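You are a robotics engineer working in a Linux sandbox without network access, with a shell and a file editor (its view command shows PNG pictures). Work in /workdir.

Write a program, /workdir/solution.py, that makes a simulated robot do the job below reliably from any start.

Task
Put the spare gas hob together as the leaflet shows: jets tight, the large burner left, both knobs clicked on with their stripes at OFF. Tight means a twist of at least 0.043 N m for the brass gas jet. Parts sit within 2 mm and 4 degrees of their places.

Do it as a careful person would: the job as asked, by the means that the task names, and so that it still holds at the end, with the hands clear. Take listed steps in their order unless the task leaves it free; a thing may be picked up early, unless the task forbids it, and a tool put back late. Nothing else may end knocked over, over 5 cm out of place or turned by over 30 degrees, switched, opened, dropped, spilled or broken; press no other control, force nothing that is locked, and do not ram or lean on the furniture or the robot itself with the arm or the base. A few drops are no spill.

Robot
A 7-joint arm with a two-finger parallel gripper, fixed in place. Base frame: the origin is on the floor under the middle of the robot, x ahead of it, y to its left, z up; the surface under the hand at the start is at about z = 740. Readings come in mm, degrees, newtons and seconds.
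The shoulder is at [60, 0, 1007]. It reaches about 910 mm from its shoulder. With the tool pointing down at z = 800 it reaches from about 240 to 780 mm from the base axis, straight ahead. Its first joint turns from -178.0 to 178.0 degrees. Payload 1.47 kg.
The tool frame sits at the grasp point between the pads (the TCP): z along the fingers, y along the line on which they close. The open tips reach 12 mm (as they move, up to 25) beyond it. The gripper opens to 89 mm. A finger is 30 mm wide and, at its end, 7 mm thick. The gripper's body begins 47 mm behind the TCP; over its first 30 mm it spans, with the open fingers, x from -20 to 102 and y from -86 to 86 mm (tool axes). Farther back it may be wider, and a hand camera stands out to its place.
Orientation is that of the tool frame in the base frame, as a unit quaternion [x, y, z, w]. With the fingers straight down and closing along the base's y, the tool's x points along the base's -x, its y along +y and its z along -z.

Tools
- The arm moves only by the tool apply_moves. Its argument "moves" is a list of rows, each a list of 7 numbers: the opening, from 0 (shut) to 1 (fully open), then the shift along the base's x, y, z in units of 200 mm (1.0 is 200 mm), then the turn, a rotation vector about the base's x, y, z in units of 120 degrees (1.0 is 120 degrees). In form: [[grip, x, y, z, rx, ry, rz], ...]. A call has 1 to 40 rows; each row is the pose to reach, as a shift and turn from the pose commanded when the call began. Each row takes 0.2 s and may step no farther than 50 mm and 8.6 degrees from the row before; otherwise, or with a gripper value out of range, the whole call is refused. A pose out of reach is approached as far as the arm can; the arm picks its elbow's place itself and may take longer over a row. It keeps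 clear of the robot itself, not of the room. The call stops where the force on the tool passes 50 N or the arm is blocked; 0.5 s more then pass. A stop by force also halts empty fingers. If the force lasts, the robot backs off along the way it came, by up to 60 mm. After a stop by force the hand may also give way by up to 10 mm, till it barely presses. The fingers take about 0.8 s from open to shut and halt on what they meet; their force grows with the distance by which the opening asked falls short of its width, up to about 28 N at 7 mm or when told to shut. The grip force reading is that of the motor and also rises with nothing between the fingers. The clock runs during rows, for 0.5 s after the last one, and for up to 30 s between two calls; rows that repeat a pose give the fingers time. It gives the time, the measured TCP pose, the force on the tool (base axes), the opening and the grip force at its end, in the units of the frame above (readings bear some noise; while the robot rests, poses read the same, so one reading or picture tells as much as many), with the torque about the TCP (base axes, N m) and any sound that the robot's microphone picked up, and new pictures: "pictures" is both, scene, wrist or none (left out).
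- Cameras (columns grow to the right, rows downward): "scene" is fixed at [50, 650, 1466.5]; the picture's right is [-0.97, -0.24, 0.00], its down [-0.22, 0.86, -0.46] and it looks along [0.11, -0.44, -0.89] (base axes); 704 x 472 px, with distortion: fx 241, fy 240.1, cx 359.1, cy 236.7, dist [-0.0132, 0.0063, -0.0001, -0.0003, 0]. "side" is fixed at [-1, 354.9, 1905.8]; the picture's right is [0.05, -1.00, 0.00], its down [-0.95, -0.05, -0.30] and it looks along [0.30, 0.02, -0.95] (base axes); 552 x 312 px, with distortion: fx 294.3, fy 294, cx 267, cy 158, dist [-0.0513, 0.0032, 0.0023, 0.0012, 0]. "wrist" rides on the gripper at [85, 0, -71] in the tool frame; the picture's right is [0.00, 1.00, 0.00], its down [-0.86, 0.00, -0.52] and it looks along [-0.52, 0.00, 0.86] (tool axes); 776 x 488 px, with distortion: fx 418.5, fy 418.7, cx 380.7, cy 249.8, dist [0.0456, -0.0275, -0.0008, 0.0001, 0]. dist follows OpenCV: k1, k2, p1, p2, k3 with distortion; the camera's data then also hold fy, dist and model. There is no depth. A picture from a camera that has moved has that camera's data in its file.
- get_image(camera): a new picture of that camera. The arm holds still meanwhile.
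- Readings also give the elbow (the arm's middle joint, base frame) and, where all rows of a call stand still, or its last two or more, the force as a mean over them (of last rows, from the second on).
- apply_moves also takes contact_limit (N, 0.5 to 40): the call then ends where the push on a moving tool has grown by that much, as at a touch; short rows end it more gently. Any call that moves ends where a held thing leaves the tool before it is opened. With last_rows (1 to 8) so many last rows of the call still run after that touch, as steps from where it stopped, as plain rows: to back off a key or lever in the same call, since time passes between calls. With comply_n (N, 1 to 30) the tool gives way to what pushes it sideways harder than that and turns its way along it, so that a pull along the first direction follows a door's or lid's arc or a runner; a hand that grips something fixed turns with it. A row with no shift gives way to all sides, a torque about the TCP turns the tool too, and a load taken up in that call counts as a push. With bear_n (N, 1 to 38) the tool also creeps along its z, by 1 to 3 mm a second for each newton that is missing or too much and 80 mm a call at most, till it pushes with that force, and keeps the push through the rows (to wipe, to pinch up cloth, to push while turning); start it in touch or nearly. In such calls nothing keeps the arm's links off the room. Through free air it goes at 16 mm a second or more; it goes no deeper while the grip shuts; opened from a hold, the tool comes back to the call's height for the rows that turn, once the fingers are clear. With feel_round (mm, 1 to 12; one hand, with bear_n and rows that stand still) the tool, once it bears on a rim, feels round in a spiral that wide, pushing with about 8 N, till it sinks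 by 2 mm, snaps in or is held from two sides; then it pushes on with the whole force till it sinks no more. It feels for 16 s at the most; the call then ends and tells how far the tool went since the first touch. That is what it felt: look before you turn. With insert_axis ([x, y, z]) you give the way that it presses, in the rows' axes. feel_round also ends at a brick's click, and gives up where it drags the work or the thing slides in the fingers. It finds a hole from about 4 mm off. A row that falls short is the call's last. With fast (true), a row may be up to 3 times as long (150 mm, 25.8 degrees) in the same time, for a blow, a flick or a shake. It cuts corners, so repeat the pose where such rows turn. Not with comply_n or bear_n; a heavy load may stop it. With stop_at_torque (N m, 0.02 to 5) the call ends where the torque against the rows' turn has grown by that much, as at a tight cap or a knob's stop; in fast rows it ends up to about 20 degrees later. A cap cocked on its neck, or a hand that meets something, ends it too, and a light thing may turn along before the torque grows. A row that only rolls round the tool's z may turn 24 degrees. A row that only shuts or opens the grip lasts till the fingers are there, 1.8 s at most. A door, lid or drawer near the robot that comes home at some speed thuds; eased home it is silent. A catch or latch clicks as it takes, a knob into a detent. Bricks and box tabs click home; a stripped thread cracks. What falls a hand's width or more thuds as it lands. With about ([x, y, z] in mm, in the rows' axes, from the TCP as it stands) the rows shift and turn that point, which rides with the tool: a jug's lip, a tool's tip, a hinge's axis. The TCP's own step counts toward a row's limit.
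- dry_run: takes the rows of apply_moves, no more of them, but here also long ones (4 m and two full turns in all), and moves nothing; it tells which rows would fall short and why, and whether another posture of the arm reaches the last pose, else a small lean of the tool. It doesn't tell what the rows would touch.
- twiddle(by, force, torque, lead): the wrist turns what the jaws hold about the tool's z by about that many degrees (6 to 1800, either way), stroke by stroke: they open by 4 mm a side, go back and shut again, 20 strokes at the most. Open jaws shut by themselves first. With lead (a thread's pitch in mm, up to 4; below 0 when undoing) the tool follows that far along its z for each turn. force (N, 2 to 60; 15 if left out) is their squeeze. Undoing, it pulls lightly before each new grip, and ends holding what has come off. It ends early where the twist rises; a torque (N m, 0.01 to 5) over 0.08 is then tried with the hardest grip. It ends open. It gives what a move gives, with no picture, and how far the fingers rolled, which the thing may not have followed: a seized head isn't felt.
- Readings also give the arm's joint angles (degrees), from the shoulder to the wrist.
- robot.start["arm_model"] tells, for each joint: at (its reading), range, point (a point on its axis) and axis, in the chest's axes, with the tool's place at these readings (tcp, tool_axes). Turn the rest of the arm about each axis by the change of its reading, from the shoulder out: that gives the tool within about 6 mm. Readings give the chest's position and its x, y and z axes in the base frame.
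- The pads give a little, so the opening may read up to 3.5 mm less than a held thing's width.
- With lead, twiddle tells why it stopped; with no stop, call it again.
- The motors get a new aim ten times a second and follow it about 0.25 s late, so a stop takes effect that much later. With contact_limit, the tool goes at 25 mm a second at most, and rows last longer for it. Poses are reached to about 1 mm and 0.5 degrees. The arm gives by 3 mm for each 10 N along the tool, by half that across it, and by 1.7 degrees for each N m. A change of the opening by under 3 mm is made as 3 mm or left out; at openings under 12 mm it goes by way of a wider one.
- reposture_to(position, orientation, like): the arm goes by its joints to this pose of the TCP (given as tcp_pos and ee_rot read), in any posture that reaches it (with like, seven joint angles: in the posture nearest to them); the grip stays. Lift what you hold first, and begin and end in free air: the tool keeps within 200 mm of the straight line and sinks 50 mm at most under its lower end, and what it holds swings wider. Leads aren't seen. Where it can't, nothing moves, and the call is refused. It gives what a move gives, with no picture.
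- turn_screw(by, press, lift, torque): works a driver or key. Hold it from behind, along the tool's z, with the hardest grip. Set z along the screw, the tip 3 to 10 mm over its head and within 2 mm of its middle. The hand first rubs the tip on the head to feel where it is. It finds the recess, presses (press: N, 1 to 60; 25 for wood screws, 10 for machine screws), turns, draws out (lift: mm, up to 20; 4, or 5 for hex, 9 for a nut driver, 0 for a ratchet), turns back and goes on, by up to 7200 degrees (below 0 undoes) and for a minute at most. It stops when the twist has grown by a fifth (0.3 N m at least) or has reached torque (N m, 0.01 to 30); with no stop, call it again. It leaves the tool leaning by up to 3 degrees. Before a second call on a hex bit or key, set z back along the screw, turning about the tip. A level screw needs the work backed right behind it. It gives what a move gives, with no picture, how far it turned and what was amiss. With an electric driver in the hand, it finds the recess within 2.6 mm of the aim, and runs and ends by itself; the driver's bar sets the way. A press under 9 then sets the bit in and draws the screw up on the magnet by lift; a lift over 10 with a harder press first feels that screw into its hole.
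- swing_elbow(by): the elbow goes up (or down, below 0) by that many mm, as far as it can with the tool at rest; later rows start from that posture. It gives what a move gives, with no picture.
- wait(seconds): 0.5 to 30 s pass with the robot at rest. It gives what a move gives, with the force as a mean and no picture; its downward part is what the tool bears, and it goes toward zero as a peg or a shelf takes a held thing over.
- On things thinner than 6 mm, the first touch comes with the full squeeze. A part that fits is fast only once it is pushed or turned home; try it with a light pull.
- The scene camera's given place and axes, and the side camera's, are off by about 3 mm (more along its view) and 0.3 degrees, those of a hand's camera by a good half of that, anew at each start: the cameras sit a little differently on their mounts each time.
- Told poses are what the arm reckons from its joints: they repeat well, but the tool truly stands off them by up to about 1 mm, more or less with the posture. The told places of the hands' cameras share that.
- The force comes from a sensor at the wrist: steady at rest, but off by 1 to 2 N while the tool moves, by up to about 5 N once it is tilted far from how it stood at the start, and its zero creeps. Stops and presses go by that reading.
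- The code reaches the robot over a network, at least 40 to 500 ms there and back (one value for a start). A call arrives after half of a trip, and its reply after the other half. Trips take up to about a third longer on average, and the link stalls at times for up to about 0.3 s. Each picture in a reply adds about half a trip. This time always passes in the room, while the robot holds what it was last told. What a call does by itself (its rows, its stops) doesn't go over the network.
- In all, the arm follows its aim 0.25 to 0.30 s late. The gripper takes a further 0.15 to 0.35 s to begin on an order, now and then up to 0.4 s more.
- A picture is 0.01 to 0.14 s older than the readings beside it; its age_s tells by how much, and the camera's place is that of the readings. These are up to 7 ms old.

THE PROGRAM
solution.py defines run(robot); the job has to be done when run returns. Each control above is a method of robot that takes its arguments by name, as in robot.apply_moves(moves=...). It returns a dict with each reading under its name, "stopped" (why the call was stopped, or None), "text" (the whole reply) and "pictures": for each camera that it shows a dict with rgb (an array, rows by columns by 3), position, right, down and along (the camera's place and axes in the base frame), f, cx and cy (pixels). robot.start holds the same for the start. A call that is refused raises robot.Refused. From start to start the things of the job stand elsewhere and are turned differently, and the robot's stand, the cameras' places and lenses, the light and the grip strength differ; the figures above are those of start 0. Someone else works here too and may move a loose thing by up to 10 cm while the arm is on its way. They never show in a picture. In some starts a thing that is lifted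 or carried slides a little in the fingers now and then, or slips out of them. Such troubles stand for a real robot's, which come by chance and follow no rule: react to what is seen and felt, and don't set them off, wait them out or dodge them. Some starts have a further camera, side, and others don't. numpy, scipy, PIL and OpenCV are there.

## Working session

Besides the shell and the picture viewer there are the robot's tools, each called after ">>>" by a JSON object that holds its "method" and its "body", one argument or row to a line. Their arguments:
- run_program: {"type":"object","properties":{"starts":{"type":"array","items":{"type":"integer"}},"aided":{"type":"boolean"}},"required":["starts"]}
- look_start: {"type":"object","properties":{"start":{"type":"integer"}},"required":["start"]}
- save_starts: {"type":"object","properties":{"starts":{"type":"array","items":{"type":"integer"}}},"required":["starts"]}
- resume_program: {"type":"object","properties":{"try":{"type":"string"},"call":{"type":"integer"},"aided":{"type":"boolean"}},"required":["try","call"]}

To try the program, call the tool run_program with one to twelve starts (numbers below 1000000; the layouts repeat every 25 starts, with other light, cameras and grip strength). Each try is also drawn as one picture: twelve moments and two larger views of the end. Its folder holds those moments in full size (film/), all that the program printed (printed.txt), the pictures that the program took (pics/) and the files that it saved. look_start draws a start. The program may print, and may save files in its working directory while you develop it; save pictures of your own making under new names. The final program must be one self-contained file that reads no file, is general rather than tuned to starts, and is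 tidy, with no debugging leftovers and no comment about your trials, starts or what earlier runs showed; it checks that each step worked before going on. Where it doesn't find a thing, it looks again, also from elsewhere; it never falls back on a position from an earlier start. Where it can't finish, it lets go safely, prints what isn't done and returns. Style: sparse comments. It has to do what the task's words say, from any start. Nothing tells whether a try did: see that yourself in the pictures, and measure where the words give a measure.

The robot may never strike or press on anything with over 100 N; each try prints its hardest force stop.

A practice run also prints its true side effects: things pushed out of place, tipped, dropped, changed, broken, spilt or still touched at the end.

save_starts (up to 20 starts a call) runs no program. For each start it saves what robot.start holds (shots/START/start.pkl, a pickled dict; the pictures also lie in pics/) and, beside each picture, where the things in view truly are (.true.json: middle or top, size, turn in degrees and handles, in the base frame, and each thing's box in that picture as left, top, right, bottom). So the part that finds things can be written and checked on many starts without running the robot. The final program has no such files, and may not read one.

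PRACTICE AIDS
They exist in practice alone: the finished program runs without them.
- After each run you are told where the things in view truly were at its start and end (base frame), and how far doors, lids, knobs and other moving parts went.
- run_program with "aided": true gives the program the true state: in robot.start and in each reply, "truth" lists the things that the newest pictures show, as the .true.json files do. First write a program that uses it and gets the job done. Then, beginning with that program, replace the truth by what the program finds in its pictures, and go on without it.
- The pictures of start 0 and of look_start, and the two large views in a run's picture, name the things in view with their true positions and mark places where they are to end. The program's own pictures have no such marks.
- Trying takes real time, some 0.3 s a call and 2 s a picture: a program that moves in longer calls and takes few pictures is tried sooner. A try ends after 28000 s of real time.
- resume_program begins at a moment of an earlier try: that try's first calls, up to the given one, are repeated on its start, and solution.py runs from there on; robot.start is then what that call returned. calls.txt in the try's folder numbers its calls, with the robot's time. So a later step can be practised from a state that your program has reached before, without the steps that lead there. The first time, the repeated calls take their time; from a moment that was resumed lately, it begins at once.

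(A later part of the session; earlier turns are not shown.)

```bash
        short = self.lower_home(part, hand.p[2])
        if short > handling(part).short:
            raise Trouble(f'the {part.name} does not go down on its seat')
        if short < -2.5 and part in CROWNS + CAPS:
            self.put_back()
            raise Trouble(f'the {part.name} finds no seat')
        if part is JET:
            self.start_thread()
            self.tighten()
        elif part is KNOB:
            self.click_on()
        else:
            self.let_go()

    def advance(self, part, side):
        """Takes the part one stage on; True once it is fitted."""
        pose, view = self.find(part, side)
        in_place = tilt_of(pose) < 1 and norm(pose.p - self.place_of(part, side).p) < 3.5
        if in_place and part is not JET and part is not KNOB:
            self.confirmed.append((part, side))
            return True
        grasp = self.choose_grasp(part, pose, view)
        self.grip(part, pose, grasp)
        self.misses = 0
        if in_place and self.is_fast():
            self.confirmed.append((part, side))
            self.tighten() if part is JET else self.let_go()
            return True
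        self.ease_out()
        if not grasp.ready:
            self.put_on_bench()
        elif part is KNOB and self.held.R[0, 0] < 0:
            self.put_on_bench([self.back + 90])
        elif part is SUPPORT and tilt_of(pose) < 1 and pitch_of(grasp.hand.R) > 5 and level_of(pose.p) == TABLE:
            self.draw_near()
        else:
            self.put_in_place(part, side)
            return True
        return False

    def sits_right(self, view, part, side):
        place = self.place_of(part, side)
        pose, share = fit_outline([view], part.outline, place, on_level(part))
        return (share > .55 and norm(pose.p - place.p) < 3.5 and norm(rotvec(pose.R @ place.R.T)) < 4
                and not wrong_side_up(view, part, pose))

    def inspect(self):
        """Looks whether the fitted parts sit right, and strikes off those that don't."""
        view = self.watch_hob()
        for part, side in self.fitted[::-1]:
            covered = any(kind(other) == handling(part).cover and way == side for other, way in self.fitted)
            if covered or (part, side) in self.confirmed or self.sits_right(view, part, side):
                continue
            place = vec(side * 50, -110 if part is KNOB else -70, 0)
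            if not any(self.sits_right(self.watch_hob(place, 235, twist), part, side) for twist in (0, 40)):
                print(f'the {part.name} does not sit right')
                self.fitted.remove((part, side))
                self.leads[part.name] = [self.below(self.place_of(part, side).p)]
                self.strays.add(part.name)
                self.arm.wary = True

    def recover(self):
        """Leaves the hand empty and in free air."""
        arm = self.arm
        if self.has_part():
            if self.held.part in (JET, KNOB) and self.over_hob(arm.p) and self.is_fast():
                self.let_go()
            elif self.held.part in (RING, SUPPORT):
                self.put_back()
            else:
                self.put_down(self.resting_hand(self.on_hob(BENCH)))
        elif self.held:
            self.leads[self.held.part.name] = [self.below(middle_of(self.held.part, self.held_at(arm.measured)))]
            self.strays.add(self.held.part.name)
            self.held = None
        elif arm.opening == 0:
            arm.grip(min(arm.width + 9, 89))
        arm.rise(self.cruise)

    def run(self):
        self.find_hob()
        self.calibrate()
        setbacks, troubled = Counter(), False
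        while troubled or len(self.fitted) < len(STEPS):
            part, side = next((step for step in STEPS if step not in self.fitted), STEPS[-1])
            self.setbacks = setbacks[part.name, side]
            if self.setbacks >= 10:
                raise GaveUp(f'the {part.name} would not go on')
            try:
                if troubled:
                    self.recover()
                    self.inspect()
                    troubled = False
                elif self.advance(part, side):
                    self.fitted.append((part, side))
                    self.leads.pop(part.name, None)
                    if all(step in self.fitted for step in STEPS if step[0] is part):
                        self.strays.discard(part.name)
                    self.arm.wary = bool(self.strays)
                    self.inspect()
                    setbacks[part.name, side] += 1
                else:
                    setbacks[part.name, side] += .25
            except Trouble as trouble:
                print(f'{trouble}; trying again')
                setbacks[part.name, side] += 1
                if self.held is None:
                    self.strays.add(part.name)
                    self.misses += 1
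                self.arm.wary = troubled = True

    def withdraw(self):
        for _ in range(3):
            try:
                if self.hob is not None:
                    self.recover()
                self.arm.rise(950)
                return
            except (Trouble, self.robot.Refused) as trouble:
                print(trouble)


def run(robot):
    job = Job(robot)
    try:
        job.run()
    except (Trouble, GaveUp, robot.Refused) as trouble:
        print(trouble)
    job.withdraw()
    for part, side in STEPS:
        if (part, side) not in job.fitted:
            print(f"Not done: the {'left' if side == LEFT else 'right'} {part.name}")
E
sed -i 's/from collections import namedtuple/from collections import Counter, namedtuple/' src/a_geom.py
sed -i 's/^        self.setbacks = 0$/        self.setbacks, self.misses = 0, 0/' src/f_job.py
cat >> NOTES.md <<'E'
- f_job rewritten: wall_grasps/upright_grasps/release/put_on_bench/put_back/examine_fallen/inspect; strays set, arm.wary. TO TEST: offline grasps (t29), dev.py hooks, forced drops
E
cat > t29.py <<'E'
exec(open('jlib.py').read())
def show(j,part,pose,v,name):
    t0=time.time(); g=j.choose_grasp(part,pose,v); h=g.hand; band=handling(part).band or (0,0)
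    c=h.R.T@(pose.p+pose.R[:,2]*np.mean(band)-h.p); ax=h.R.T@pose.R[:,2]
    s=f"{name}: twist {wrap(heading_of(h.R)-azimuth(h.p)):.0f} pitch {pitch_of(h.R):.0f} roll {np.degrees(np.arcsin(h.R[2,1])):.0f} u {c[0]:.1f} d {tip(g.width)-c[2]:.1f} w {g.width:.0f} ready {g.ready} intr {j.intrusion(h,g.width+12):.1f} rel {np.round(release(part,ax))}"
    j.held=Held(part,h.R.T@(pose.p-h.p),h.R.T@pose.R,g.width); j.arm.p,j.arm.R=h; j.arm.reply['width']=g.width
    if not g.ready:
        j.put_down=lambda hand:setattr(j,'last',hand); j.carry_to_hob=lambda h:None; j.put_on_bench(); r=j.last; q=j.held_at(r)
        s+=f" -> head {wrap(heading_of(r.R)-j.back):.0f} intr {j.intrusion(Pose(r.p+UP*3,r.R),g.width+9):.1f} tilt {tilt_of(q):.0f} to {wrap(bearing(q.R[:,2])-j.back):.0f} fingers {(r.p+hand_points(g.width)@r.R.T)[:180,2].min()-HOB_TOP:.1f}"
    print(s,f'{time.time()-t0:.1f}s'); return None if g.ready else q
def lying(j,part,place,way,tilt):
    R=Rz(j.back+way)@turn([0,tilt,0])@Rz(90); p=Pose(j.on_hob(vec(*place))-R[:,2]*part.height/2,R)
    return Pose(p.p-UP*(points_of(part,p)[:,2].min()-j.on_hob(vec(*place))[2]),R)
for run in ('023_start50','023_start12'):
  v=getview(pics(run,'examine')[0]); print(run)
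  for part,n,tilt in ((JET,0,90),(JET,1,180),(TUBE,3,90),(SMALL_CROWN,7,180),(LARGE_CAP,8,180),(SMALL_CAP,9,180),(KNOB,12,127),(KNOB,13,127)):
    for place,way in (((100,-260,-50),30),((-60,-165,-50),90))[:2 if tilt==90 else 1]:
        j=job_at(v); j.fitted=STEPS[:n]; j.clutter=lambda *a:0; pose=lying(j,part,place,way,tilt)
        for k in range(4):
            q=show(j,part,pose,v,'  '*k+part.name)
            if q is None or tilt_of(q)<=handling(part).topple+.1: break
            pose=lying(j,part,BENCH,bearing(q.R[:,2])-j.back,handling(part).lying)
E
OMP_NUM_THREADS=1 timeout 570 python3 t29.py
```

```text
023_start50
jet: twist 53 pitch 0 roll -0 u -0.0 d 5.8 w 14 ready False intr 0.0 rel [ 0. 90.] -> head -90 intr 0.0 tilt 90 to -90 fingers 1.1 0.1s
  jet: twist -85 pitch -20 roll 0 u -4.0 d -0.8 w 14 ready False intr 0.0 rel [70.  0.] -> head -88 intr 0.0 tilt 0 to 102 fingers -1.1 0.0s
jet: twist -4 pitch -0 roll -0 u 6.0 d 5.8 w 18 ready False intr 0.0 rel [ 0. 90.] -> head -8 intr 0.0 tilt 90 to 82 fingers 1.1 0.3s
  jet: twist 84 pitch -20 roll 0 u -4.0 d -0.8 w 14 ready False intr 0.0 rel [70.  0.] -> head 80 intr 0.0 tilt 0 to -21 fingers -1.1 0.0s
jet: twist -7 pitch -0 roll -0 u -8.0 d 5.8 w 14 ready False intr 0.0 rel [ 70. 110.] -> head -90 intr 0.0 tilt 110 to -90 fingers 1.1 0.5s
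  jet: twist -85 pitch -20 roll 0 u -4.0 d -0.8 w 14 ready False intr 0.0 rel [70.  0.] -> head -88 intr 0.0 tilt 0 to 109 fingers -1.1 0.0s
mixing tube: twist 53 pitch 0 roll -0 u -2.0 d 8.0 w 26 ready False intr 0.0 rel [70. 20.] -> head 49 intr 0.0 tilt 20 to 49 fingers 1.7 0.1s
mixing tube: twist -4 pitch -0 roll -0 u 6.0 d 8.0 w 26 ready False intr 0.0 rel [ 0. 90.] -> head -8 intr 0.0 tilt 90 to 82 fingers 5.0 1.4s
  mixing tube: twist 86 pitch 0 roll 0 u -2.0 d 8.0 w 26 ready False intr 0.0 rel [70. 20.] -> head 82 intr 0.0 tilt 20 to 82 fingers 1.7 0.1s
small crown: twist -7 pitch -0 roll -0 u 0.0 d 3.0 w 42 ready False intr 0.0 rel [  0. 180.] -> head -11 intr 0.0 tilt 180 to -11 fingers 2.0 0.4s
  small crown: twist -54 pitch 70 roll -0 u -12.0 d 3.0 w 42 ready False intr 0.0 rel [-42.  68.] -> head -128 intr 0.0 tilt 68 to 52 fingers 1.3 0.1s
large cap: twist -7 pitch -0 roll -0 u 0.0 d 3.0 w 60 ready False intr 0.0 rel [  0. 180.] -> head -11 intr 0.0 tilt 180 to -11 fingers 1.5 0.4s
  large cap: twist -7 pitch 0 roll 0 u -0.0 d 3.0 w 60 ready False intr 0.0 rel [  0. 180.] -> head -11 intr 0.0 tilt 180 to -11 fingers 1.5 0.4s
    large cap: twist -7 pitch -0 roll -0 u 0.0 d 3.0 w 60 ready False intr 0.0 rel [  0. 180.] -> head -11 intr 0.0 tilt 180 to -11 fingers 1.5 0.4s
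      large cap: twist -7 pitch 0 roll -0 u -0.0 d 3.0 w 60 ready False intr 0.0 rel [  0. 180.] -> head -11 intr 0.0 tilt 180 to -11 fingers 1.5 0.4s
small cap: twist -7 pitch -0 roll -0 u 0.0 d 3.0 w 44 ready False intr 0.0 rel [  0. 180.] -> head -11 intr 0.0 tilt 180 to -11 fingers 1.5 0.4s
  small cap: twist -7 pitch 0 roll 0 u -0.0 d 3.0 w 44 ready False intr 0.0 rel [  0. 180.] -> head -11 intr 0.0 tilt 180 to -11 fingers 1.5 0.4s
    small cap: twist -7 pitch -0 roll -0 u 0.0 d 3.0 w 44 ready False intr 0.0 rel [  0. 180.] -> head -11 intr 0.0 tilt 180 to -11 fingers 1.5 0.4s
      small cap: twist -7 pitch 0 roll -0 u -0.0 d 3.0 w 44 ready False intr 0.0 rel [  0. 180.] -> head -11 intr 0.0 tilt 180 to -11 fingers 1.5 0.4s
knob: twist -128 pitch 38 roll 0 u 0.0 d 5.8 w 36 ready False intr 0.0 rel [-42.  47.] -> head -132 intr 0.0 tilt 47 to 48 fingers 2.3 0.2s
knob: twist -128 pitch 38 roll 0 u 0.0 d 5.8 w 36 ready False intr 0.0 rel [-42.  47.] -> head -132 intr 0.0 tilt 47 to 48 fingers 2.3 0.2s
023_start12
jet: twist 36 pitch 0 roll 0 u -0.0 d 5.8 w 14 ready False intr 0.0 rel [ 0. 90.] -> head -90 intr 0.0 tilt 90 to -90 fingers 1.1 0.1s
  jet: twist -95 pitch -20 roll 0 u -4.0 d -0.8 w 14 ready False intr 0.0 rel [70.  0.] -> head -89 intr 0.0 tilt 0 to 79 fingers -1.1 0.0s
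jet: twist -14 pitch -0 roll -0 u 6.0 d 5.8 w 18 ready False intr 0.0 rel [ 0. 90.] -> head -8 intr 0.0 tilt 90 to 82 fingers 1.1 0.3s
  jet: twist 74 pitch -20 roll 0 u -4.0 d -0.8 w 14 ready False intr 0.0 rel [70.  0.] -> head 81 intr 0.0 tilt 0 to -41 fingers -1.1 0.0s
jet: twist 6 pitch 0 roll -0 u -8.0 d 5.8 w 14 ready False intr 0.0 rel [ 70. 110.] -> head -90 intr 0.0 tilt 110 to -90 fingers 1.1 0.5s
  jet: twist -95 pitch -20 roll 0 u -4.0 d -0.8 w 14 ready False intr 0.0 rel [70.  0.] -> head -89 intr 0.0 tilt 0 to 79 fingers -1.1 0.0s
mixing tube: twist 36 pitch 0 roll 0 u -2.0 d 8.0 w 26 ready False intr 0.0 rel [70. 20.] -> head 62 intr 0.0 tilt 20 to 62 fingers 1.7 0.1s
mixing tube: twist -14 pitch -0 roll -0 u 6.0 d 8.0 w 26 ready False intr 0.0 rel [ 0. 90.] -> head -8 intr 0.0 tilt 90 to 82 fingers 5.0 1.4s
  mixing tube: twist 75 pitch 0 roll 0 u -2.0 d 8.0 w 26 ready False intr 0.0 rel [70. 20.] -> head 82 intr 0.0 tilt 20 to 82 fingers 1.7 0.1s
small crown: twist 6 pitch 0 roll -0 u -0.0 d 3.0 w 42 ready False intr 0.0 rel [  0. 180.] -> head 13 intr 0.0 tilt 180 to 13 fingers 2.0 0.4s
  small crown: twist -55 pitch 70 roll -0 u -12.0 d 3.0 w 42 ready False intr 0.0 rel [-42.  68.] -> head -129 intr 0.0 tilt 68 to 51 fingers 1.3 0.1s
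large cap: twist 6 pitch 0 roll -0 u -0.0 d 3.0 w 60 ready False intr 0.0 rel [  0. 180.] -> head 13 intr 0.0 tilt 180 to 13 fingers 1.5 0.4s
  large cap: twist 6 pitch -0 roll 0 u 0.0 d 3.0 w 60 ready False intr 0.0 rel [  0. 180.] -> head 13 intr 0.0 tilt 180 to 13 fingers 1.5 0.4s
    large cap: twist 6 pitch 0 roll 0 u -0.0 d 3.0 w 60 ready False intr 0.0 rel [  0. 180.] -> head 13 intr 0.0 tilt 180 to 13 fingers 1.5 0.4s
      large cap: twist 6 pitch 0 roll 0 u -0.0 d 3.0 w 60 ready False intr 0.0 rel [  0. 180.] -> head 13 intr 0.0 tilt 180 to 13 fingers 1.5 0.4s
small cap: twist 6 pitch 0 roll -0 u -0.0 d 3.0 w 44 ready False intr 0.0 rel [  0. 180.] -> head 13 intr 0.0 tilt 180 to 13 fingers 1.5 0.4s
  small cap: twist 6 pitch -0 roll 0 u 0.0 d 3.0 w 44 ready False intr 0.0 rel [  0. 180.] -> head 13 intr 0.0 tilt 180 to 13 fingers 1.5 0.4s
    small cap: twist 6 pitch 0 roll 0 u -0.0 d 3.0 w 44 ready False intr 0.0 rel [  0. 180.] -> head 13 intr 0.0 tilt 180 to 13 fingers 1.5 0.4s
      small cap: twist 6 pitch 0 roll 0 u -0.0 d 3.0 w 44 ready False intr 0.0 rel [  0. 180.] -> head 13 intr 0.0 tilt 180 to 13 fingers 1.5 0.4s
knob: twist -144 pitch 38 roll 0 u 0.0 d 5.8 w 36 ready False intr 0.0 rel [-42.  47.] -> head -128 intr 0.0 tilt 47 to 52 fingers 2.3 0.2s
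knob: twist -144 pitch 38 roll 0 u 0.0 d 5.8 w 36 ready False intr 0.0 rel [-42.  47.] -> head -128 intr 0.0 tilt 47 to 52 fingers 2.3 0.2s
```

```bash
cd /workdir && ls && wc -l src/* && cat mk.sh && cat src/a_geom.py src/b_arm.py
```

```text
__pycache__
ba.py
bak1
base.py
brief.sh
cal0.pkl
caldata.pkl
ctx.sh
e1.py
e2.py
e_stand.py
faces.pkl
fix1.pkl
fix10.pkl
fix13.pkl
fix3.pkl
hobtrack.py
jlib.py
lay.py
lay2.py
lib.py
m.png
m2.png
mk.sh
pics
runs
shots
solution.py
src
start0
stats.py
strays.pkl
t1.py
t10.py
t11.py
t12.py
t13.py
t14.py
t15.py
t16.py
t17.py
t18.py
t19.py
t2.py
t20.py
t21.py
t22.py
t23.py
t24.py
t25.py
t26.py
t27.py
t28.py
t29.py
t3.py
t4.py
t5.py
t6.py
t7.py
t8.py
t9.py
vw.py
  105 src/a_geom.py
  104 src/b_arm.py
   91 src/c_vision.py
  112 src/d_hob.py
   84 src/dev.py
   29 src/drop.py
  275 src/e_parts.py
   91 src/e_search.py
  779 src/f_job.py
 1670 total
#!/bin/bash
# mk.sh [final]: build solution.py
cd /workdir; cat src/a_geom.py src/b_arm.py src/c_vision.py src/d_hob.py src/e_parts.py src/e_search.py src/f_job.py > solution.py
[ "$1" = final ] || cat src/dev.py >> solution.py
[ -f "src/$1.py" ] && cat "src/$1.py" >> solution.py
python3 -m py_compile solution.py && wc -l solution.py
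"""Puts the spare gas hob together as its leaflet shows. Units: mm, degrees, newtons."""
from collections import Counter, namedtuple
from itertools import combinations, product

import cv2
import numpy as np
from scipy.linalg import block_diag
from scipy.optimize import least_squares
from scipy.spatial.transform import Rotation

TABLE, HOB_TOP = 740., 790.
SHOULDER = np.array([60., 0, 1007])
UP = np.array([0, 0, 1.])
FLAT = np.array([1., 1, 0])
CAMERA = np.array([85., 0, -71])
GAZE = np.array([-.518, 0, .8555])

# Hob frame: origin on its top midway between the studs, x to the right, y to the back.
BURNER_X, SPINDLE_Y = 88., -118.
HOB_BODY = (-178, 178, -151, 89)
WORDS = (((-88.7, -88.5, .7), 20), ((87.2, -88.5, .7), 20), ((-39.8, -117.9, .7), 36), ((134.5, -118.1, .7), 36))

Pose = namedtuple('Pose', 'p R')
Held = namedtuple('Held', 'part p R width')


class Trouble(Exception):
    """A step did not work and may be tried again."""


class OutOfSight(Trouble):
    """The hand camera cannot be brought to look at a place."""


class GaveUp(Exception):
    """The job cannot go on."""


def vec(*v):
    return np.array(v, float)


def turn(v):
    return Rotation.from_rotvec(v, degrees=True).as_matrix()


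def rotvec(R):
    return Rotation.from_matrix(R).as_rotvec(degrees=True)


def Rz(a):
    return turn([0, 0, a])


def wrap(a):
    return (a + 180) % 360 - 180


def norm(v):
    return np.linalg.norm(v, axis=-1)


def ramp(x, lo, hi):
    return np.clip((x - lo) / (hi - lo), 0, 1)


def along(a):
    return Rz(a)[:, 0]


def bearing(v):
    return np.degrees(np.arctan2(v[1], v[0]))


def azimuth(p):
    return bearing(p - SHOULDER)


def at_height(p, z):
    return vec(p[0], p[1], z)


def tool(heading, pitch=0.):
    """Hand with its camera side toward heading, the fingers swung that way by pitch."""
    return Rz(heading) @ turn([0, -pitch, 0]) @ np.diag([1., -1, -1])


def heading_of(R):
    return bearing(-R[:, 1]) - 90


def pitch_of(R):
    return np.degrees(np.arctan2(R[2, 0], -R[2, 2]))


def tip(width):
    """How far the finger tips reach beyond the TCP."""
    return np.interp(width, [0, 13, 25, 36, 53, 71, 89], [24.1, 24.9, 24.9, 24.3, 22.2, 18.4, 12])


def slack(p, R):
    """How much farther the arm could stretch at this pose."""
    d = p - R[:, 2] * 246.8 - SHOULDER
    a = d @ R[:, 2]
    return 648 - np.hypot(a, norm(d - a * R[:, 2]) - 76)


def within_reach(pose, spare=6):
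    twist = wrap(heading_of(pose.R) - azimuth(pose.p))
    return spare < slack(*pose) < 440 and abs(twist) < 160


class Arm:
    """Keeps the pose last commanded, since the rows of each call count from it."""

    def __init__(self, robot):
        self.robot = robot
        self.opening, self.wary = robot.start['width'], False
        self.adopt(robot.start)

    @property
    def measured(self):
        return Pose(np.array(self.reply['tcp_pos']), Rotation.from_quat(self.reply['ee_rot']).as_matrix())

    @property
    def width(self):
        return self.reply['width']

    def adopt(self, reply):
        self.reply = reply
        self.p, self.R = self.measured
        self.readings = 1

    def send(self, poses, **options):
        """Runs the rows; True if they ended at the touch or twist that was asked for."""
        rows = [[min(self.opening / 89, 1.), *map(float, (p - self.p) / 200), *map(float, rotvec(R @ self.R.T) / 120)]
                for p, R in poses]
        start, reply = self.p, self.robot.apply_moves(moves=rows, **options)
        self.reply, (self.p, self.R) = reply, poses[-1]
        way, why = self.p - start, reply['stopped'] or ''
        touched = 'as much as was asked' in why
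        if touched and 'contact_limit' in options:
            self.p = start + way * ((self.measured.p - start) @ way) / (way @ way)
        elif why or 'bear_n' in options or 'out of reach' in reply['text']:
            self.adopt(reply)
        elif norm(way) > 1:
            self.readings += 1
            share, now = max(.2, 1 / self.readings), self.measured
            self.p, self.R = self.p + share * (now.p - self.p), turn(share * rotvec(now.R @ self.R.T)) @ self.R
        if why and not touched and not ('feel_round' in options and self.width > 1):
            raise Trouble(why)
        return touched

    def go(self, p, R=None, step=45., **options):
        """Straight to p; the hand turns the way that keeps the wrist within its range."""
        R = self.R if R is None else R
        start, first, last = self.p, heading_of(self.R), heading_of(R)
        swing = wrap(azimuth(p) - azimuth(start)) + wrap(last - azimuth(p)) - wrap(first - azimuth(start))
        lean = Rz(-first) @ self.R
        tilt = rotvec(Rz(-last) @ R @ lean.T)
        count = int(max(1, np.ceil(norm(p - start) / step), np.ceil(np.hypot(swing, norm(tilt)) / 8)))
        poses = [Pose(start + t * (p - start), Rz(first + t * swing) @ turn(t * tilt) @ lean)
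                 for t in np.arange(1, count + 1) / count]
        size = 18 if abs(swing) > 100 else 40
        return any(self.send(poses[i:i + size], **options) for i in range(0, count, size))

    def lower(self, z, limit=2.5, step=1.5):
        return self.go(at_height(self.p, z), step=step, contact_limit=limit)

    def descend(self, p, R=None):
        """Down through what should be free air; by feel while things may lie in the way."""
        if not self.wary or self.p[2] - p[2] < 2:
            self.go(p, R)
        elif self.go(p, R, step=5, contact_limit=8):
            raise Trouble('the hand met something on its way down')

    def rise(self, z):
        if z > self.p[2] + 1:
            self.go(at_height(self.p, z))

    def grip(self, opening):
        self.opening = opening
        self.send([Pose(self.p, self.R)])

    def travel(self, pose, height, empty=False):
        """Up to height, across and down."""
        self.rise(min(height, self.p[2] + 40))
        self.rise(height)
        self.go(at_height(pose.p, max(height, pose.p[2])), pose.R)
        joints = self.reply['joint angles']
        if empty and abs(joints[2]) > 50:
            self.rise(height + 60)
            twist = wrap(heading_of(self.R) - azimuth(self.p))
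            self.reposture(self.p, self.R, [azimuth(self.p), joints[1], 0, joints[3], 0, joints[5], -twist])
        elif abs(joints[2]) > 25:
            self.adopt(self.robot.swing_elbow(by=250))
        if norm(self.p - pose.p) > 1.2:
            self.descend(*pose)

    def reposture(self, p, R, like):
        try:
            self.adopt(self.robot.reposture_to(position=p.tolist(), orientation=Rotation.from_matrix(R).as_quat().tolist(),
                                               like=[float(angle) for angle in like]))
        except self.robot.Refused:
            self.go(p, R)

    def unfold(self, direction):
        """Elbow up and camera outward, well above everything."""
        self.reposture(SHOULDER + along(direction) * 400, tool(direction), [direction, 0, 0, 115, 0, 65, 0])
```

```bash
cd /workdir && sed -n 1,420p src/f_job.py
```

```text
LEFT, RIGHT = -1, 1
STEPS = ([(part, side) for part in (JET, TUBE, RING) for side in (LEFT, RIGHT)]
         + [(LARGE_CROWN, LEFT), (SMALL_CROWN, RIGHT), (LARGE_CAP, LEFT), (SMALL_CAP, RIGHT)]
         + [(part, side) for part in (SUPPORT, KNOB) for side in (LEFT, RIGHT)])
SURVEY = ((-430, -10), (-400, -220), (-140, -230), (140, -230), (400, -220), (430, -10))
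BENCH = vec(0, -112, 0)
PITCHES = (-42, 70)
PINS = [(side * BURNER_X + x, y) for side in (LEFT, RIGHT) for x, y in [(0, SPINDLE_Y), *product((-62.5, 62.5), repeat=2)]]
HOB = Solid((*np.add(HOB_BODY, (-4, 4, -4, 4)), -100, .3), *[(x - 5, x + 5, y - 5, y + 5, -9, 11) for x, y in PINS])

# Per kind of part. tips: height of the finger tips over its foot; room: for each open finger;
# entry, short: how high over its seat it may first touch and may stay; score: the least in a close picture;
# band: from where to where its widest wall reaches; lying: its tilt once it has fallen over;
# topple: the tilt from which it still drops upright; cover: the part that hides it or holds it captive.
Handling = namedtuple('Handling', 'tips room entry short score band lying topple cover')
HANDLING = {'jet': Handling(5, 5, 7, 4.7, .4, (0, 18), 90, 3, 'tube'),
            'tube': Handling(8, 5, 19, 2.5, .4, (0, 26), 90, 20, 'crown'),
            'ring': Handling(6.8, 5.5, 27, 3, .6, None, 180, 0, 'crown'),
            'crown': Handling(3, 6, 10, 2.5, .4, (8, 18), 180, 69, 'cap'),
            'cap': Handling(7, 6, 8, 2.7, .7, (6.5, 13.5), 180, 69, None),
            'support': Handling(44, 7, 10, 3.2, .6, None, 180, 0, None),
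            'knob': Handling(14, 6, 11, 3.5, .4, (0, 11), 127, 48, None)}

# width: of what the fingers take; ready: the part may be fitted from this grip.
Grasp = namedtuple('Grasp', 'hand width ready')


def kind(part):
    return part.name.split()[-1]


def handling(part):
    return HANDLING[kind(part)]


def tilt_of(pose):
    return np.degrees(np.arccos(np.clip(pose.R[2, 2], -1, 1)))


def level_of(p):
    return TABLE if p[2] < HOB_TOP - 15 else HOB_TOP


def hand_points(opening):
    """Points on the fingers, the body and the camera in the tool frame."""
    backs = (0, 7, 14, 20, 26, 32, 42, 51, 60)
    fingers = [(x, side * (opening / 2 + y), tip(opening) - back) for x in np.linspace(-15, 15, 5) for side in (-1, 1)
               for back in backs for y in (0, np.interp(back, (0, 20, 32, 60), (7, 10, 15, 33)))]
    body = [(x, y, -47) for x in np.linspace(-20, 105, 8) for y in np.linspace(-1, 1, 9) * (86 if x < 30 else 40)]
    return np.array(fingers + body)


def gripping(point, R, width):
    """The hand's pose that has point between its finger tips, near their lower corner if the hand leans."""
    back = 11 * np.clip((R[:, 0] @ UP) / .4, -1, 1)
    return Pose(point + UP * (15 - abs(back)) * abs(R[2, 0]) - R @ vec(-back, 0, tip(width)), R)


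def release(part, axis):
    """The hand's pitch for putting down a part with this axis in the tool frame, and the tilt that is then left.

    The part ends upright if that tilt is within its topple angle, else lying.
    """
    if abs(axis[1]) > .7:
        return 0., 90.
    angle = wrap(np.degrees(np.arctan2(axis[0], -axis[2])) - 14) + 14
    pitch = np.clip(angle, *PITCHES)
    if abs(angle - pitch) > handling(part).topple:
        pitch = np.clip(min((wrap(angle + way * handling(part).lying) for way in (-1, 1)), key=lambda a: abs(a - 14)), *PITCHES)
    return pitch, abs(wrap(angle - pitch))


def upright_grasps(part, pose):
    """Grasps, as (cost, grasp), from which a part that stands upright, or a ring or support that leans, is fitted."""
    foot, radial, tips = pose.p, azimuth(pose.p), handling(part).tips
    lean = Rotation.align_vectors([pose.R[:, 2]], [UP])[0].as_matrix()
    for pitch in (0, 10, 20, 30, 38) + (-15,) * bool(tilt_of(pose) > 1):
        if part is KNOB or part is SUPPORT:
            headings = bearing(lean.T @ pose.R[:, 0]) + np.arange(0, 360, 180 if part is KNOB else 90)
            ways = [(6 * abs(pitch) + (60 * k if part is KNOB else abs(wrap(heading - radial)) / 6), heading,
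                     along(heading) * (-42 if part is SUPPORT else 0)) for k, heading in enumerate(headings)]
        else:
            ways = [(abs(pitch) * (5 if part is RING or part is JET else 1) + abs(swing) / 15, radial + swing, along(radial + swing + 90) * offset)
                    for swing in range(-135, 136, 15) for offset in ((-54.5, 54.5) if part is RING else (0,))]
        for cost, heading, offset in ways:
            hand = gripping(UP * tips + offset, tool(heading, pitch), part.width)
            yield cost, Grasp(Pose(foot + lean @ hand.p, lean @ hand.R), part.width, True)


def wall_grasps(part, pose, level, pitches):
    """Grasps, as (cost, grasp), across a round part in any attitude, by which it is put down better."""
    axis, (low, high) = pose.R[:, 2], handling(part).band
    width = 2 * norm(part.solid.edges[:, :2]).max()
    centre, flat = pose.p + axis * (low + high) / 2, along(bearing(axis) + 90)
    ways = [(turn(axis * spin) @ flat, width, axis * (high - low) / 2, 0) for spin in range(0, 360, 15)]
    if part is JET or part is TUBE:
        ways += [(way * axis, part.height, flat * width / 4, 70) for way in (-1, 1)]
    shift, depth = np.reshape(np.meshgrid(np.arange(-12, 13, 2.), (-.8, 1, 3, 4.5, 5.8, 8, 10)), (2, -1))
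    for (y, width, wall, extra), pitch in product(ways, pitches):
        heading, roll = bearing(-y) - 90, -np.degrees(np.arcsin(np.clip(y[2], -1, 1)))
        twist = abs(wrap(heading - azimuth(centre)))
        if abs(roll) > 31 or twist < pitch - 18:
            continue
        R = turn(along(heading) * roll) @ tool(heading, pitch)
        inside = np.c_[shift, 0 * shift, tip(width) - depth]
        contact = inside[:, None] + np.linspace(-1, 1, 19)[:, None] * (wall @ R)
        hold = ((abs(contact[..., 0]) < 14) & (contact[..., 2] < tip(width) - 1.5)).mean(1) * 2 * norm(wall)
        corners = np.array(list(product((-15, 15), (-width / 2 - 12, width / 2 + 12), [tip(width)]))) - inside[:, None]
        clear = (centre[2] + corners @ R[2]).min(1) - level
        last, left = release(part, axis @ R)
        up = tool(0, last)[2]
        drop = ((points_of(part, pose) - centre) @ R @ up).min() - (corners @ up).min(1)
        cost = (extra + abs(roll) + abs(pitch) / 2 + twist / 20 + (70 if left > handling(part).topple else left / 5) + .7 * abs(shift)
                + 3 * (9 - np.minimum(hold, 9)) + 1.5 * (6 - np.minimum(depth, 6)) + 6 * np.maximum(drop + 1, 0))
        for i in np.flatnonzero((hold > 2.5) & (clear > .7)):
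            yield cost[i], Grasp(Pose(centre - R @ inside[i], R), width, False)


class Job:
    def __init__(self, robot):
        self.robot, self.arm = robot, Arm(robot)
        self.fix, self.gains = np.zeros(6), np.ones(3)
        self.hob, self.held = None, None
        self.surveyed, self.visited, self.fitted, self.confirmed = [], [], [], []
        self.leads, self.origins, self.strays = {}, {}, set()
        self.setbacks, self.misses = 0, 0

    # Places

    def on_hob(self, place):
        return self.hob.p + self.hob.R @ place

    def in_hob_frame(self, p):
        return (p - self.hob.p) @ self.hob.R

    @property
    def back(self):
        return bearing(self.hob.R[:, 1])

    def place_of(self, part, side):
        p = self.on_hob(vec(side * BURNER_X, SPINDLE_Y if part is KNOB else 0, part.seat))
        return Pose(p, Rz(self.back))

    def over_hob(self, p, margin=0.):
        q, (x0, x1, y0, y1) = self.in_hob_frame(p), HOB_BODY
        return (q[..., 0] > x0 - margin) & (q[..., 0] < x1 + margin) & (q[..., 1] > y0 - margin) & (q[..., 1] < y1 + margin)

    def below(self, p):
        return at_height(p, HOB_TOP if self.over_hob(p) else TABLE)

    def on_bench(self, p):
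        return norm((p - self.on_hob(BENCH))[:2]) < 35

    @property
    def headroom(self):
        """The height above which nothing stands on the table or the hob."""
        return HOB_TOP + max([11] + [part.seat + part.height for part, _ in self.fitted])

    @property
    def cruise(self):
        """The height at which the empty hand travels."""
        return self.headroom + 42 + 55 * (self.arm.wary and bool(self.strays - {JET.name}))

    def depth_in_hob(self, points):
        """How deep points reach into the hob or what is fitted to it."""
        depths = [HOB.depth(self.in_hob_frame(points))]
        for part, side in self.fitted:
            p, R = self.place_of(part, side)
            depths.append(part.solid.depth((points - p) @ R) + (6 if part is SUPPORT else 1.5))
        return np.max(depths)

    def intrusion(self, hand, opening):
        """How deep the hand would reach into the hob, its parts, the leaflet or past the table's ends."""
        points = hand_points(opening) @ hand.R.T + hand.p
        x, y, z = self.in_hob_frame(points).T
        return max(0., self.depth_in_hob(points), np.minimum(300 - abs(x), y - 150 - .35 * z).max(), abs(x).max() - 660)

    # Looking

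    def snap(self):
        picture = self.robot.get_image(camera='wrist')['pictures']['wrist']
        return View(picture, self.arm.measured, self.arm.width, self.fix, self.gains)

    def viewpoint(self, target, distance, twist=0., pitch=25):
        """A pose within reach from which the camera looks at target, from as straight above as it can."""
        side = 1 if self.in_hob_frame(target)[0] > 0 else -1
        for extra, lean, swing in product((0, 40, 90), range(pitch, 60, 5), (0, 30, -30, 60, -60, 90)):
            R = tool(azimuth(target) + twist + side * swing, lean)
            p = target - R @ (GAZE * (distance + extra) + CAMERA)
            pose = Pose(at_height(p, max(p[2], 822)), R)
            if within_reach(pose, 12) and self.intrusion(pose, 89) == 0:
                return pose
        raise OutOfSight('the hand finds no place to look from')

    def look_at(self, target, distance, twist=0., pitch=25, opening=89):
        pose = self.viewpoint(target, distance, twist, pitch)
        self.arm.rise(self.cruise)
        self.arm.opening = opening
        self.arm.travel(pose, self.cruise, empty=True)
        return self.snap()

    def find_hob(self, afresh=False):
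        pictures = {} if afresh else self.robot.start['pictures']
        views = [View(picture, self.arm.measured if name == 'wrist' else None) for name, picture in pictures.items()]
        for direction in (None, 0, -25, 25, -50, 50):
            if direction is not None:
                self.arm.rise(950)
                self.arm.unfold(direction)
                self.arm.go(SHOULDER + Rz(direction) @ vec(400, 0, 100), tool(direction, 45))
                views = [self.snap()]
            guess = guess_hob(views) if views else None
            if guess is not None:
                self.hob = guess
                self.arm.unfold(azimuth(guess.p))
                if self.locate_hob():
                    return
        raise GaveUp('the hob is not to be found')

    def locate_hob(self):
        """Finds the hob afresh by its words, from higher up if need be."""
        for distance, twist in ((250, 0), (330, 0), (330, 50), (330, -50)):
            view = self.look_at(self.on_hob(vec(20, -100, 0)), distance, twist)
            rough = search_words(view, self.hob)
            sightings = read_words(view, rough) if rough else []
            if len(sightings) >= 2 and np.ptp([place[0] for _, place, _ in sightings]) > 100:
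                self.hob = fit_hob(sightings, rough)[0]
                return True
        return False

    def calibrate(self):
        """Views of the words from several sides tell how the hand camera really sits."""
        for extra in (0, 25, 50):
            views = [self.look_at(self.on_hob(vec(20, -103, 0)), distance + extra, twist, pitch) for twist, pitch, distance in
                     ((0, 25, 190), (80, 25, 230), (80, 0, 210), (0, 0, 180), (-80, 0, 210), (-80, 25, 230))]
            self.gains = self.gains * white_balance(views, self.hob)
            self.survey()
            readings = [read_words(view, self.hob) for view in views + self.surveyed]
            sightings = sum(readings, [])
            if sum(map(bool, readings[:len(views)])) >= 5 and len(sightings) >= 10:
                hob, fix, misses = fit_hob(sightings, self.hob, self.fix)
                if np.percentile(misses, 80) < 1.5:
                    self.hob, self.fix = hob, fix
                    return
            self.watch_hob()

    def hob_unmoved(self, view):
        misses = [norm(view.project(self.on_hob(place)) - pixel) * norm(self.on_hob(place) - view.eye) / view.data['f']
                  for _, place, pixel in read_words(view, self.hob)]
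        return bool(misses) and np.median(misses) < 3

    def track_hob(self, view):
        """Refines the hob's pose from a picture; False if that does not show the hob in its place."""
        sightings = read_words(view, self.hob)
        if len(sightings) < 2 or np.ptp([place[0] for _, place, _ in sightings]) < 100:
            return self.hob_unmoved(view)
        hob, _, misses = fit_hob(sightings, self.hob)
        if misses.max() > 1.5:
            return False
        share, swing = .25 if norm(hob.p - self.hob.p) < 3 else 1, rotvec(hob.R @ self.hob.R.T)
        self.hob = Pose(self.hob.p + share * (hob.p - self.hob.p), turn(share * swing) @ self.hob.R)
        return True

    def watch_hob(self, place=vec(0, -55, 0), distance=275, twist=0):
        """A picture of the hob's top, after which the hob's pose is sure."""
        view = self.look_at(self.on_hob(place), distance, twist, opening=3)
        if self.track_hob(view):
            return view
        if not self.locate_hob():
            self.find_hob(afresh=True)
        return self.look_at(self.on_hob(place), distance, twist, opening=3)

    def survey(self, shift=0.):
        places = [vec(x + shift * np.sign(x), y + shift, TABLE - HOB_TOP) for x, y in SURVEY]
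        self.surveyed, self.visited = [self.look_at(self.on_hob(place), 350) for place in places], []

    def is_loose(self, part, p, view):
        """Whether a part that seems to stand at p can be a loose one."""
        x, y, _ = self.in_hob_frame(p)
        if level_of(p) == TABLE:
            hidden = self.over_hob(p + (view.eye - p) * (HOB_TOP - TABLE - part.face) / (view.eye[2] - TABLE))
            return (not hidden and not self.over_hob(p, 4) and not (170 < x < 215 and 10 < y < 60)
                    and abs(x) < 680 and -380 < y < (160 if abs(x) < 280 else 300))
        taken = [self.place_of(other, side).p for other, side in self.fitted if other.name == part.name]
        return self.over_hob(p) and all(norm((other - p)[:2]) > 15 for other in taken)

    def sightings(self, view, part, half, levels):
        """Loose parts of a kind in a picture, as (score, pose)."""
        found = []
        for level in levels:
            centre = view.eye + view.axes[2] * (level - view.eye[2]) / view.axes[2][2]
            if level > TABLE and not self.over_hob(centre, 40):
                continue
            crowns = [pose.p for other in CROWNS if part is JET or part is TUBE
                      for score, pose in spot(view, other, centre, half) if score > .4]
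            found += [(score, pose) for score, pose in spot(view, part, centre, half)
                      if self.is_loose(part, pose.p, view) and all(norm((p - pose.p)[:2]) > 38 for p in crowns)]
        return found

    def examine(self, part, p):
        """Looks closely round p for a part that rests on a level. Returns its exact pose and the picture, or None."""
        levels = (TABLE, HOB_TOP, HOB_TOP + part.seat) if part.seat > 5 else (TABLE, HOB_TOP)
        for attempt in range(4):
            distance = {'support': 255, 'ring': 205}.get(kind(part), 185 if level_of(p) == TABLE else 160 + part.seat)
            view = self.look_at(at_height(p, level_of(p)), distance, twist=35 * (attempt // 2))
            found = [(score, pose) for score, pose in self.sightings(view, part, 180, levels) if score > handling(part).score]
            if not found:
                return None
            pose = max(found, key=lambda f: f[0] - norm((f[1].p - p)[:2]) / 100)[1]
            if norm((pose.p - p)[:2]) < 30:
                exact = measure(view, part, pose)
                if exact is not None:
                    return exact, view
            p = pose.p
        return None

    def look_round(self, part, p, half):
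        """Possible poses of a part that lies anyhow within half of p, from pictures taken on three sides."""
        views = [self.look_at(p, 190 + max(half / 2, norm(part.solid.edges[:, :3]).max()), twist, pitch, opening=3)
                 for twist, pitch in ((65, 0), (-65, 0), (0, 25))]
        levels = [(TABLE + z, lambda q: ~self.over_hob(q, -10)) for z in (0, 6, 13)]
        levels += [(HOB_TOP + z, lambda q: self.over_hob(q, 10)) for z in (0, 4, 8, 13, 19, 26)]
        known = [(other, self.place_of(other, side)) for other, side in self.fitted]
        poses = [pose for share, pose in fallen_poses(views, part, p + UP * 10, half, levels, known)
                 if share > .5 and self.is_possible(part, pose)]
        return poses, views[-1]

    def is_possible(self, part, pose):
        points = points_of(part, pose)
        twins = [self.place_of(other, side).p for other, side in self.fitted if other is part]
        return (TABLE - 4 < points[:, 2].min() and self.depth_in_hob(points) < 8.5
                and all(norm(pose.p - p) > 15 for p in twins))

    def settled(self, part, pose):
        """The pose made exact where the part lies on the table or the hob as such parts do."""
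        if part is TUBE and pose.R[:, 2] @ (UP + self.hob.R[:, 0] / 2) < 0:
            pose = turned_over(pose, 13)
        middle = middle_of(part, pose)
        if abs(tilt_of(pose) - handling(part).lying) < 10:
            R = Rz(bearing(pose.R[:, 2])) @ turn([0, handling(part).lying - tilt_of(pose), 0]) @ Rz(-bearing(pose.R[:, 2])) @ pose.R
            flat = Pose(middle - R[:, 2] * part.height / 2, R)
            gap = points_of(part, flat)[:, 2].min() - level_of(middle)
            if abs(gap) < 3.5:
                return Pose(flat.p - UP * gap, R)
        return pose

    def examine_fallen(self, part, p):
        """As examine, for a part in any attitude."""
        poses, view = self.look_round(part, at_height(p, level_of(p)), 24 if self.on_bench(p) and part.name not in self.strays else 99)
        if poses and norm((middle_of(part, poses[0]) - p)[:2]) > 40:
            p = middle_of(part, poses[0])
            poses, view = self.look_round(part, at_height(p, level_of(p)), 15)
        if not poses:
            return self.examine(part, p)
        pose = self.settled(part, poses[0])
        if tilt_of(pose) > 8:
            return pose, view
        return self.examine(part, pose.p) or ((pose, view) if pose.p[2] > TABLE + 4 else None)

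    def ranked_leads(self, part, side, dead_ends):
        """Places not yet visited where the survey shows something like the part, the likeliest first."""
        shapes = [KNOB_FROM_AFAR if part is KNOB else part] + [blob(part)] * (part.name in self.strays and part in (TUBE, *CROWNS))
        ranked = [(min(score, .85) + .05 * np.tanh(side * self.in_hob_frame(pose.p)[0] / 200) - .25 * (pose.p[2] > TABLE)
                   - .15 * sum(norm(pose.p - other) < 60 for other in dead_ends), pose.p)
                  for view, shape in product(self.surveyed, shapes) for score, pose in self.sightings(view, shape, 320, (TABLE, HOB_TOP))
                  if score > .75 * handling(part).score]
        leads = []
        for _, p in sorted(ranked, key=lambda r: -r[0]):
            if all(norm(p - other) > 25 for other in leads + [place for other, place in self.visited if other is part]):
                leads.append(p)
        return leads[:6]

    def find(self, part, side):
        """The pose of a loose part of this kind, and a close picture of it."""
        leads, dead_ends = self.leads.pop(part.name, []), []
        if leads and part.name in self.strays and self.over_hob(leads[0], 30):
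            leads += [self.on_hob(vec(way * BURNER_X, -40, 0)) for way in (side, -side)]
        for search in range(5):
            if search > 1:
                self.survey(shift=(0, 50, -40)[search - 2])
                self.surveyed.append(self.look_at(self.on_hob(vec(0, -30, 0)), 300))
            if search > 2:
                self.strays.add(part.name)
            for p in self.ranked_leads(part, side, dead_ends) if search else leads:
                self.visited.append((part, p))
                try:
                    found = (self.examine_fallen if part.name in self.strays and part is not JET else self.examine)(part, p)
                except OutOfSight:
                    found = None
                if found:
                    return found
                dead_ends.append(p)
        raise GaveUp(f'the {part.name} is not to be found')

    # Gripping

    def clutter(self, view, hand, width, opening):
        """How much that is not bare table lies where the open fingers come down."""
        x, y = np.meshgrid(np.linspace(-20, 20, 11), np.linspace(width / 2 + 4, opening / 2 + 24, 10))
        weight = np.tile(ramp(y, opening / 2 + 26, opening / 2 + 8), (2, 1))
        R = Rz(heading_of(hand.R))
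        foot = at_height(hand.p + hand.R[:, 2] * tip(opening), TABLE + 10)
        points = foot + np.tile(x, (2, 1))[..., None] * R[:, 0] + np.vstack([y, -y])[..., None] * R[:, 1]
        rgb, seen = view.sample(view.project(points))
        return float(((1 - materials(rgb)['red']) * seen * weight).sum() / weight.sum())

    def choose_grasp(self, part, pose, view):
        middle = middle_of(part, pose)
        level, options = level_of(points_of(part, pose).min(0)), []
        if tilt_of(pose) < 1 or not handling(part).band:
            options += upright_grasps(part, pose)
        if handling(part).band:
            pitches = (-20, 0, 10, 20, 30, 38) + (45, 70) * bool(self.on_bench(middle))
            options += [(cost + 200 * bool(options), grasp) for cost, grasp in wall_grasps(part, pose, level, pitches)]
        ranked = []
        for cost, grasp in sorted(options, key=lambda o: o[0]):
            if ranked and cost > min(r[0] for r in ranked) + 12:
                break
            hand, opening = grasp.hand, grasp.width + 2 * handling(part).room
```

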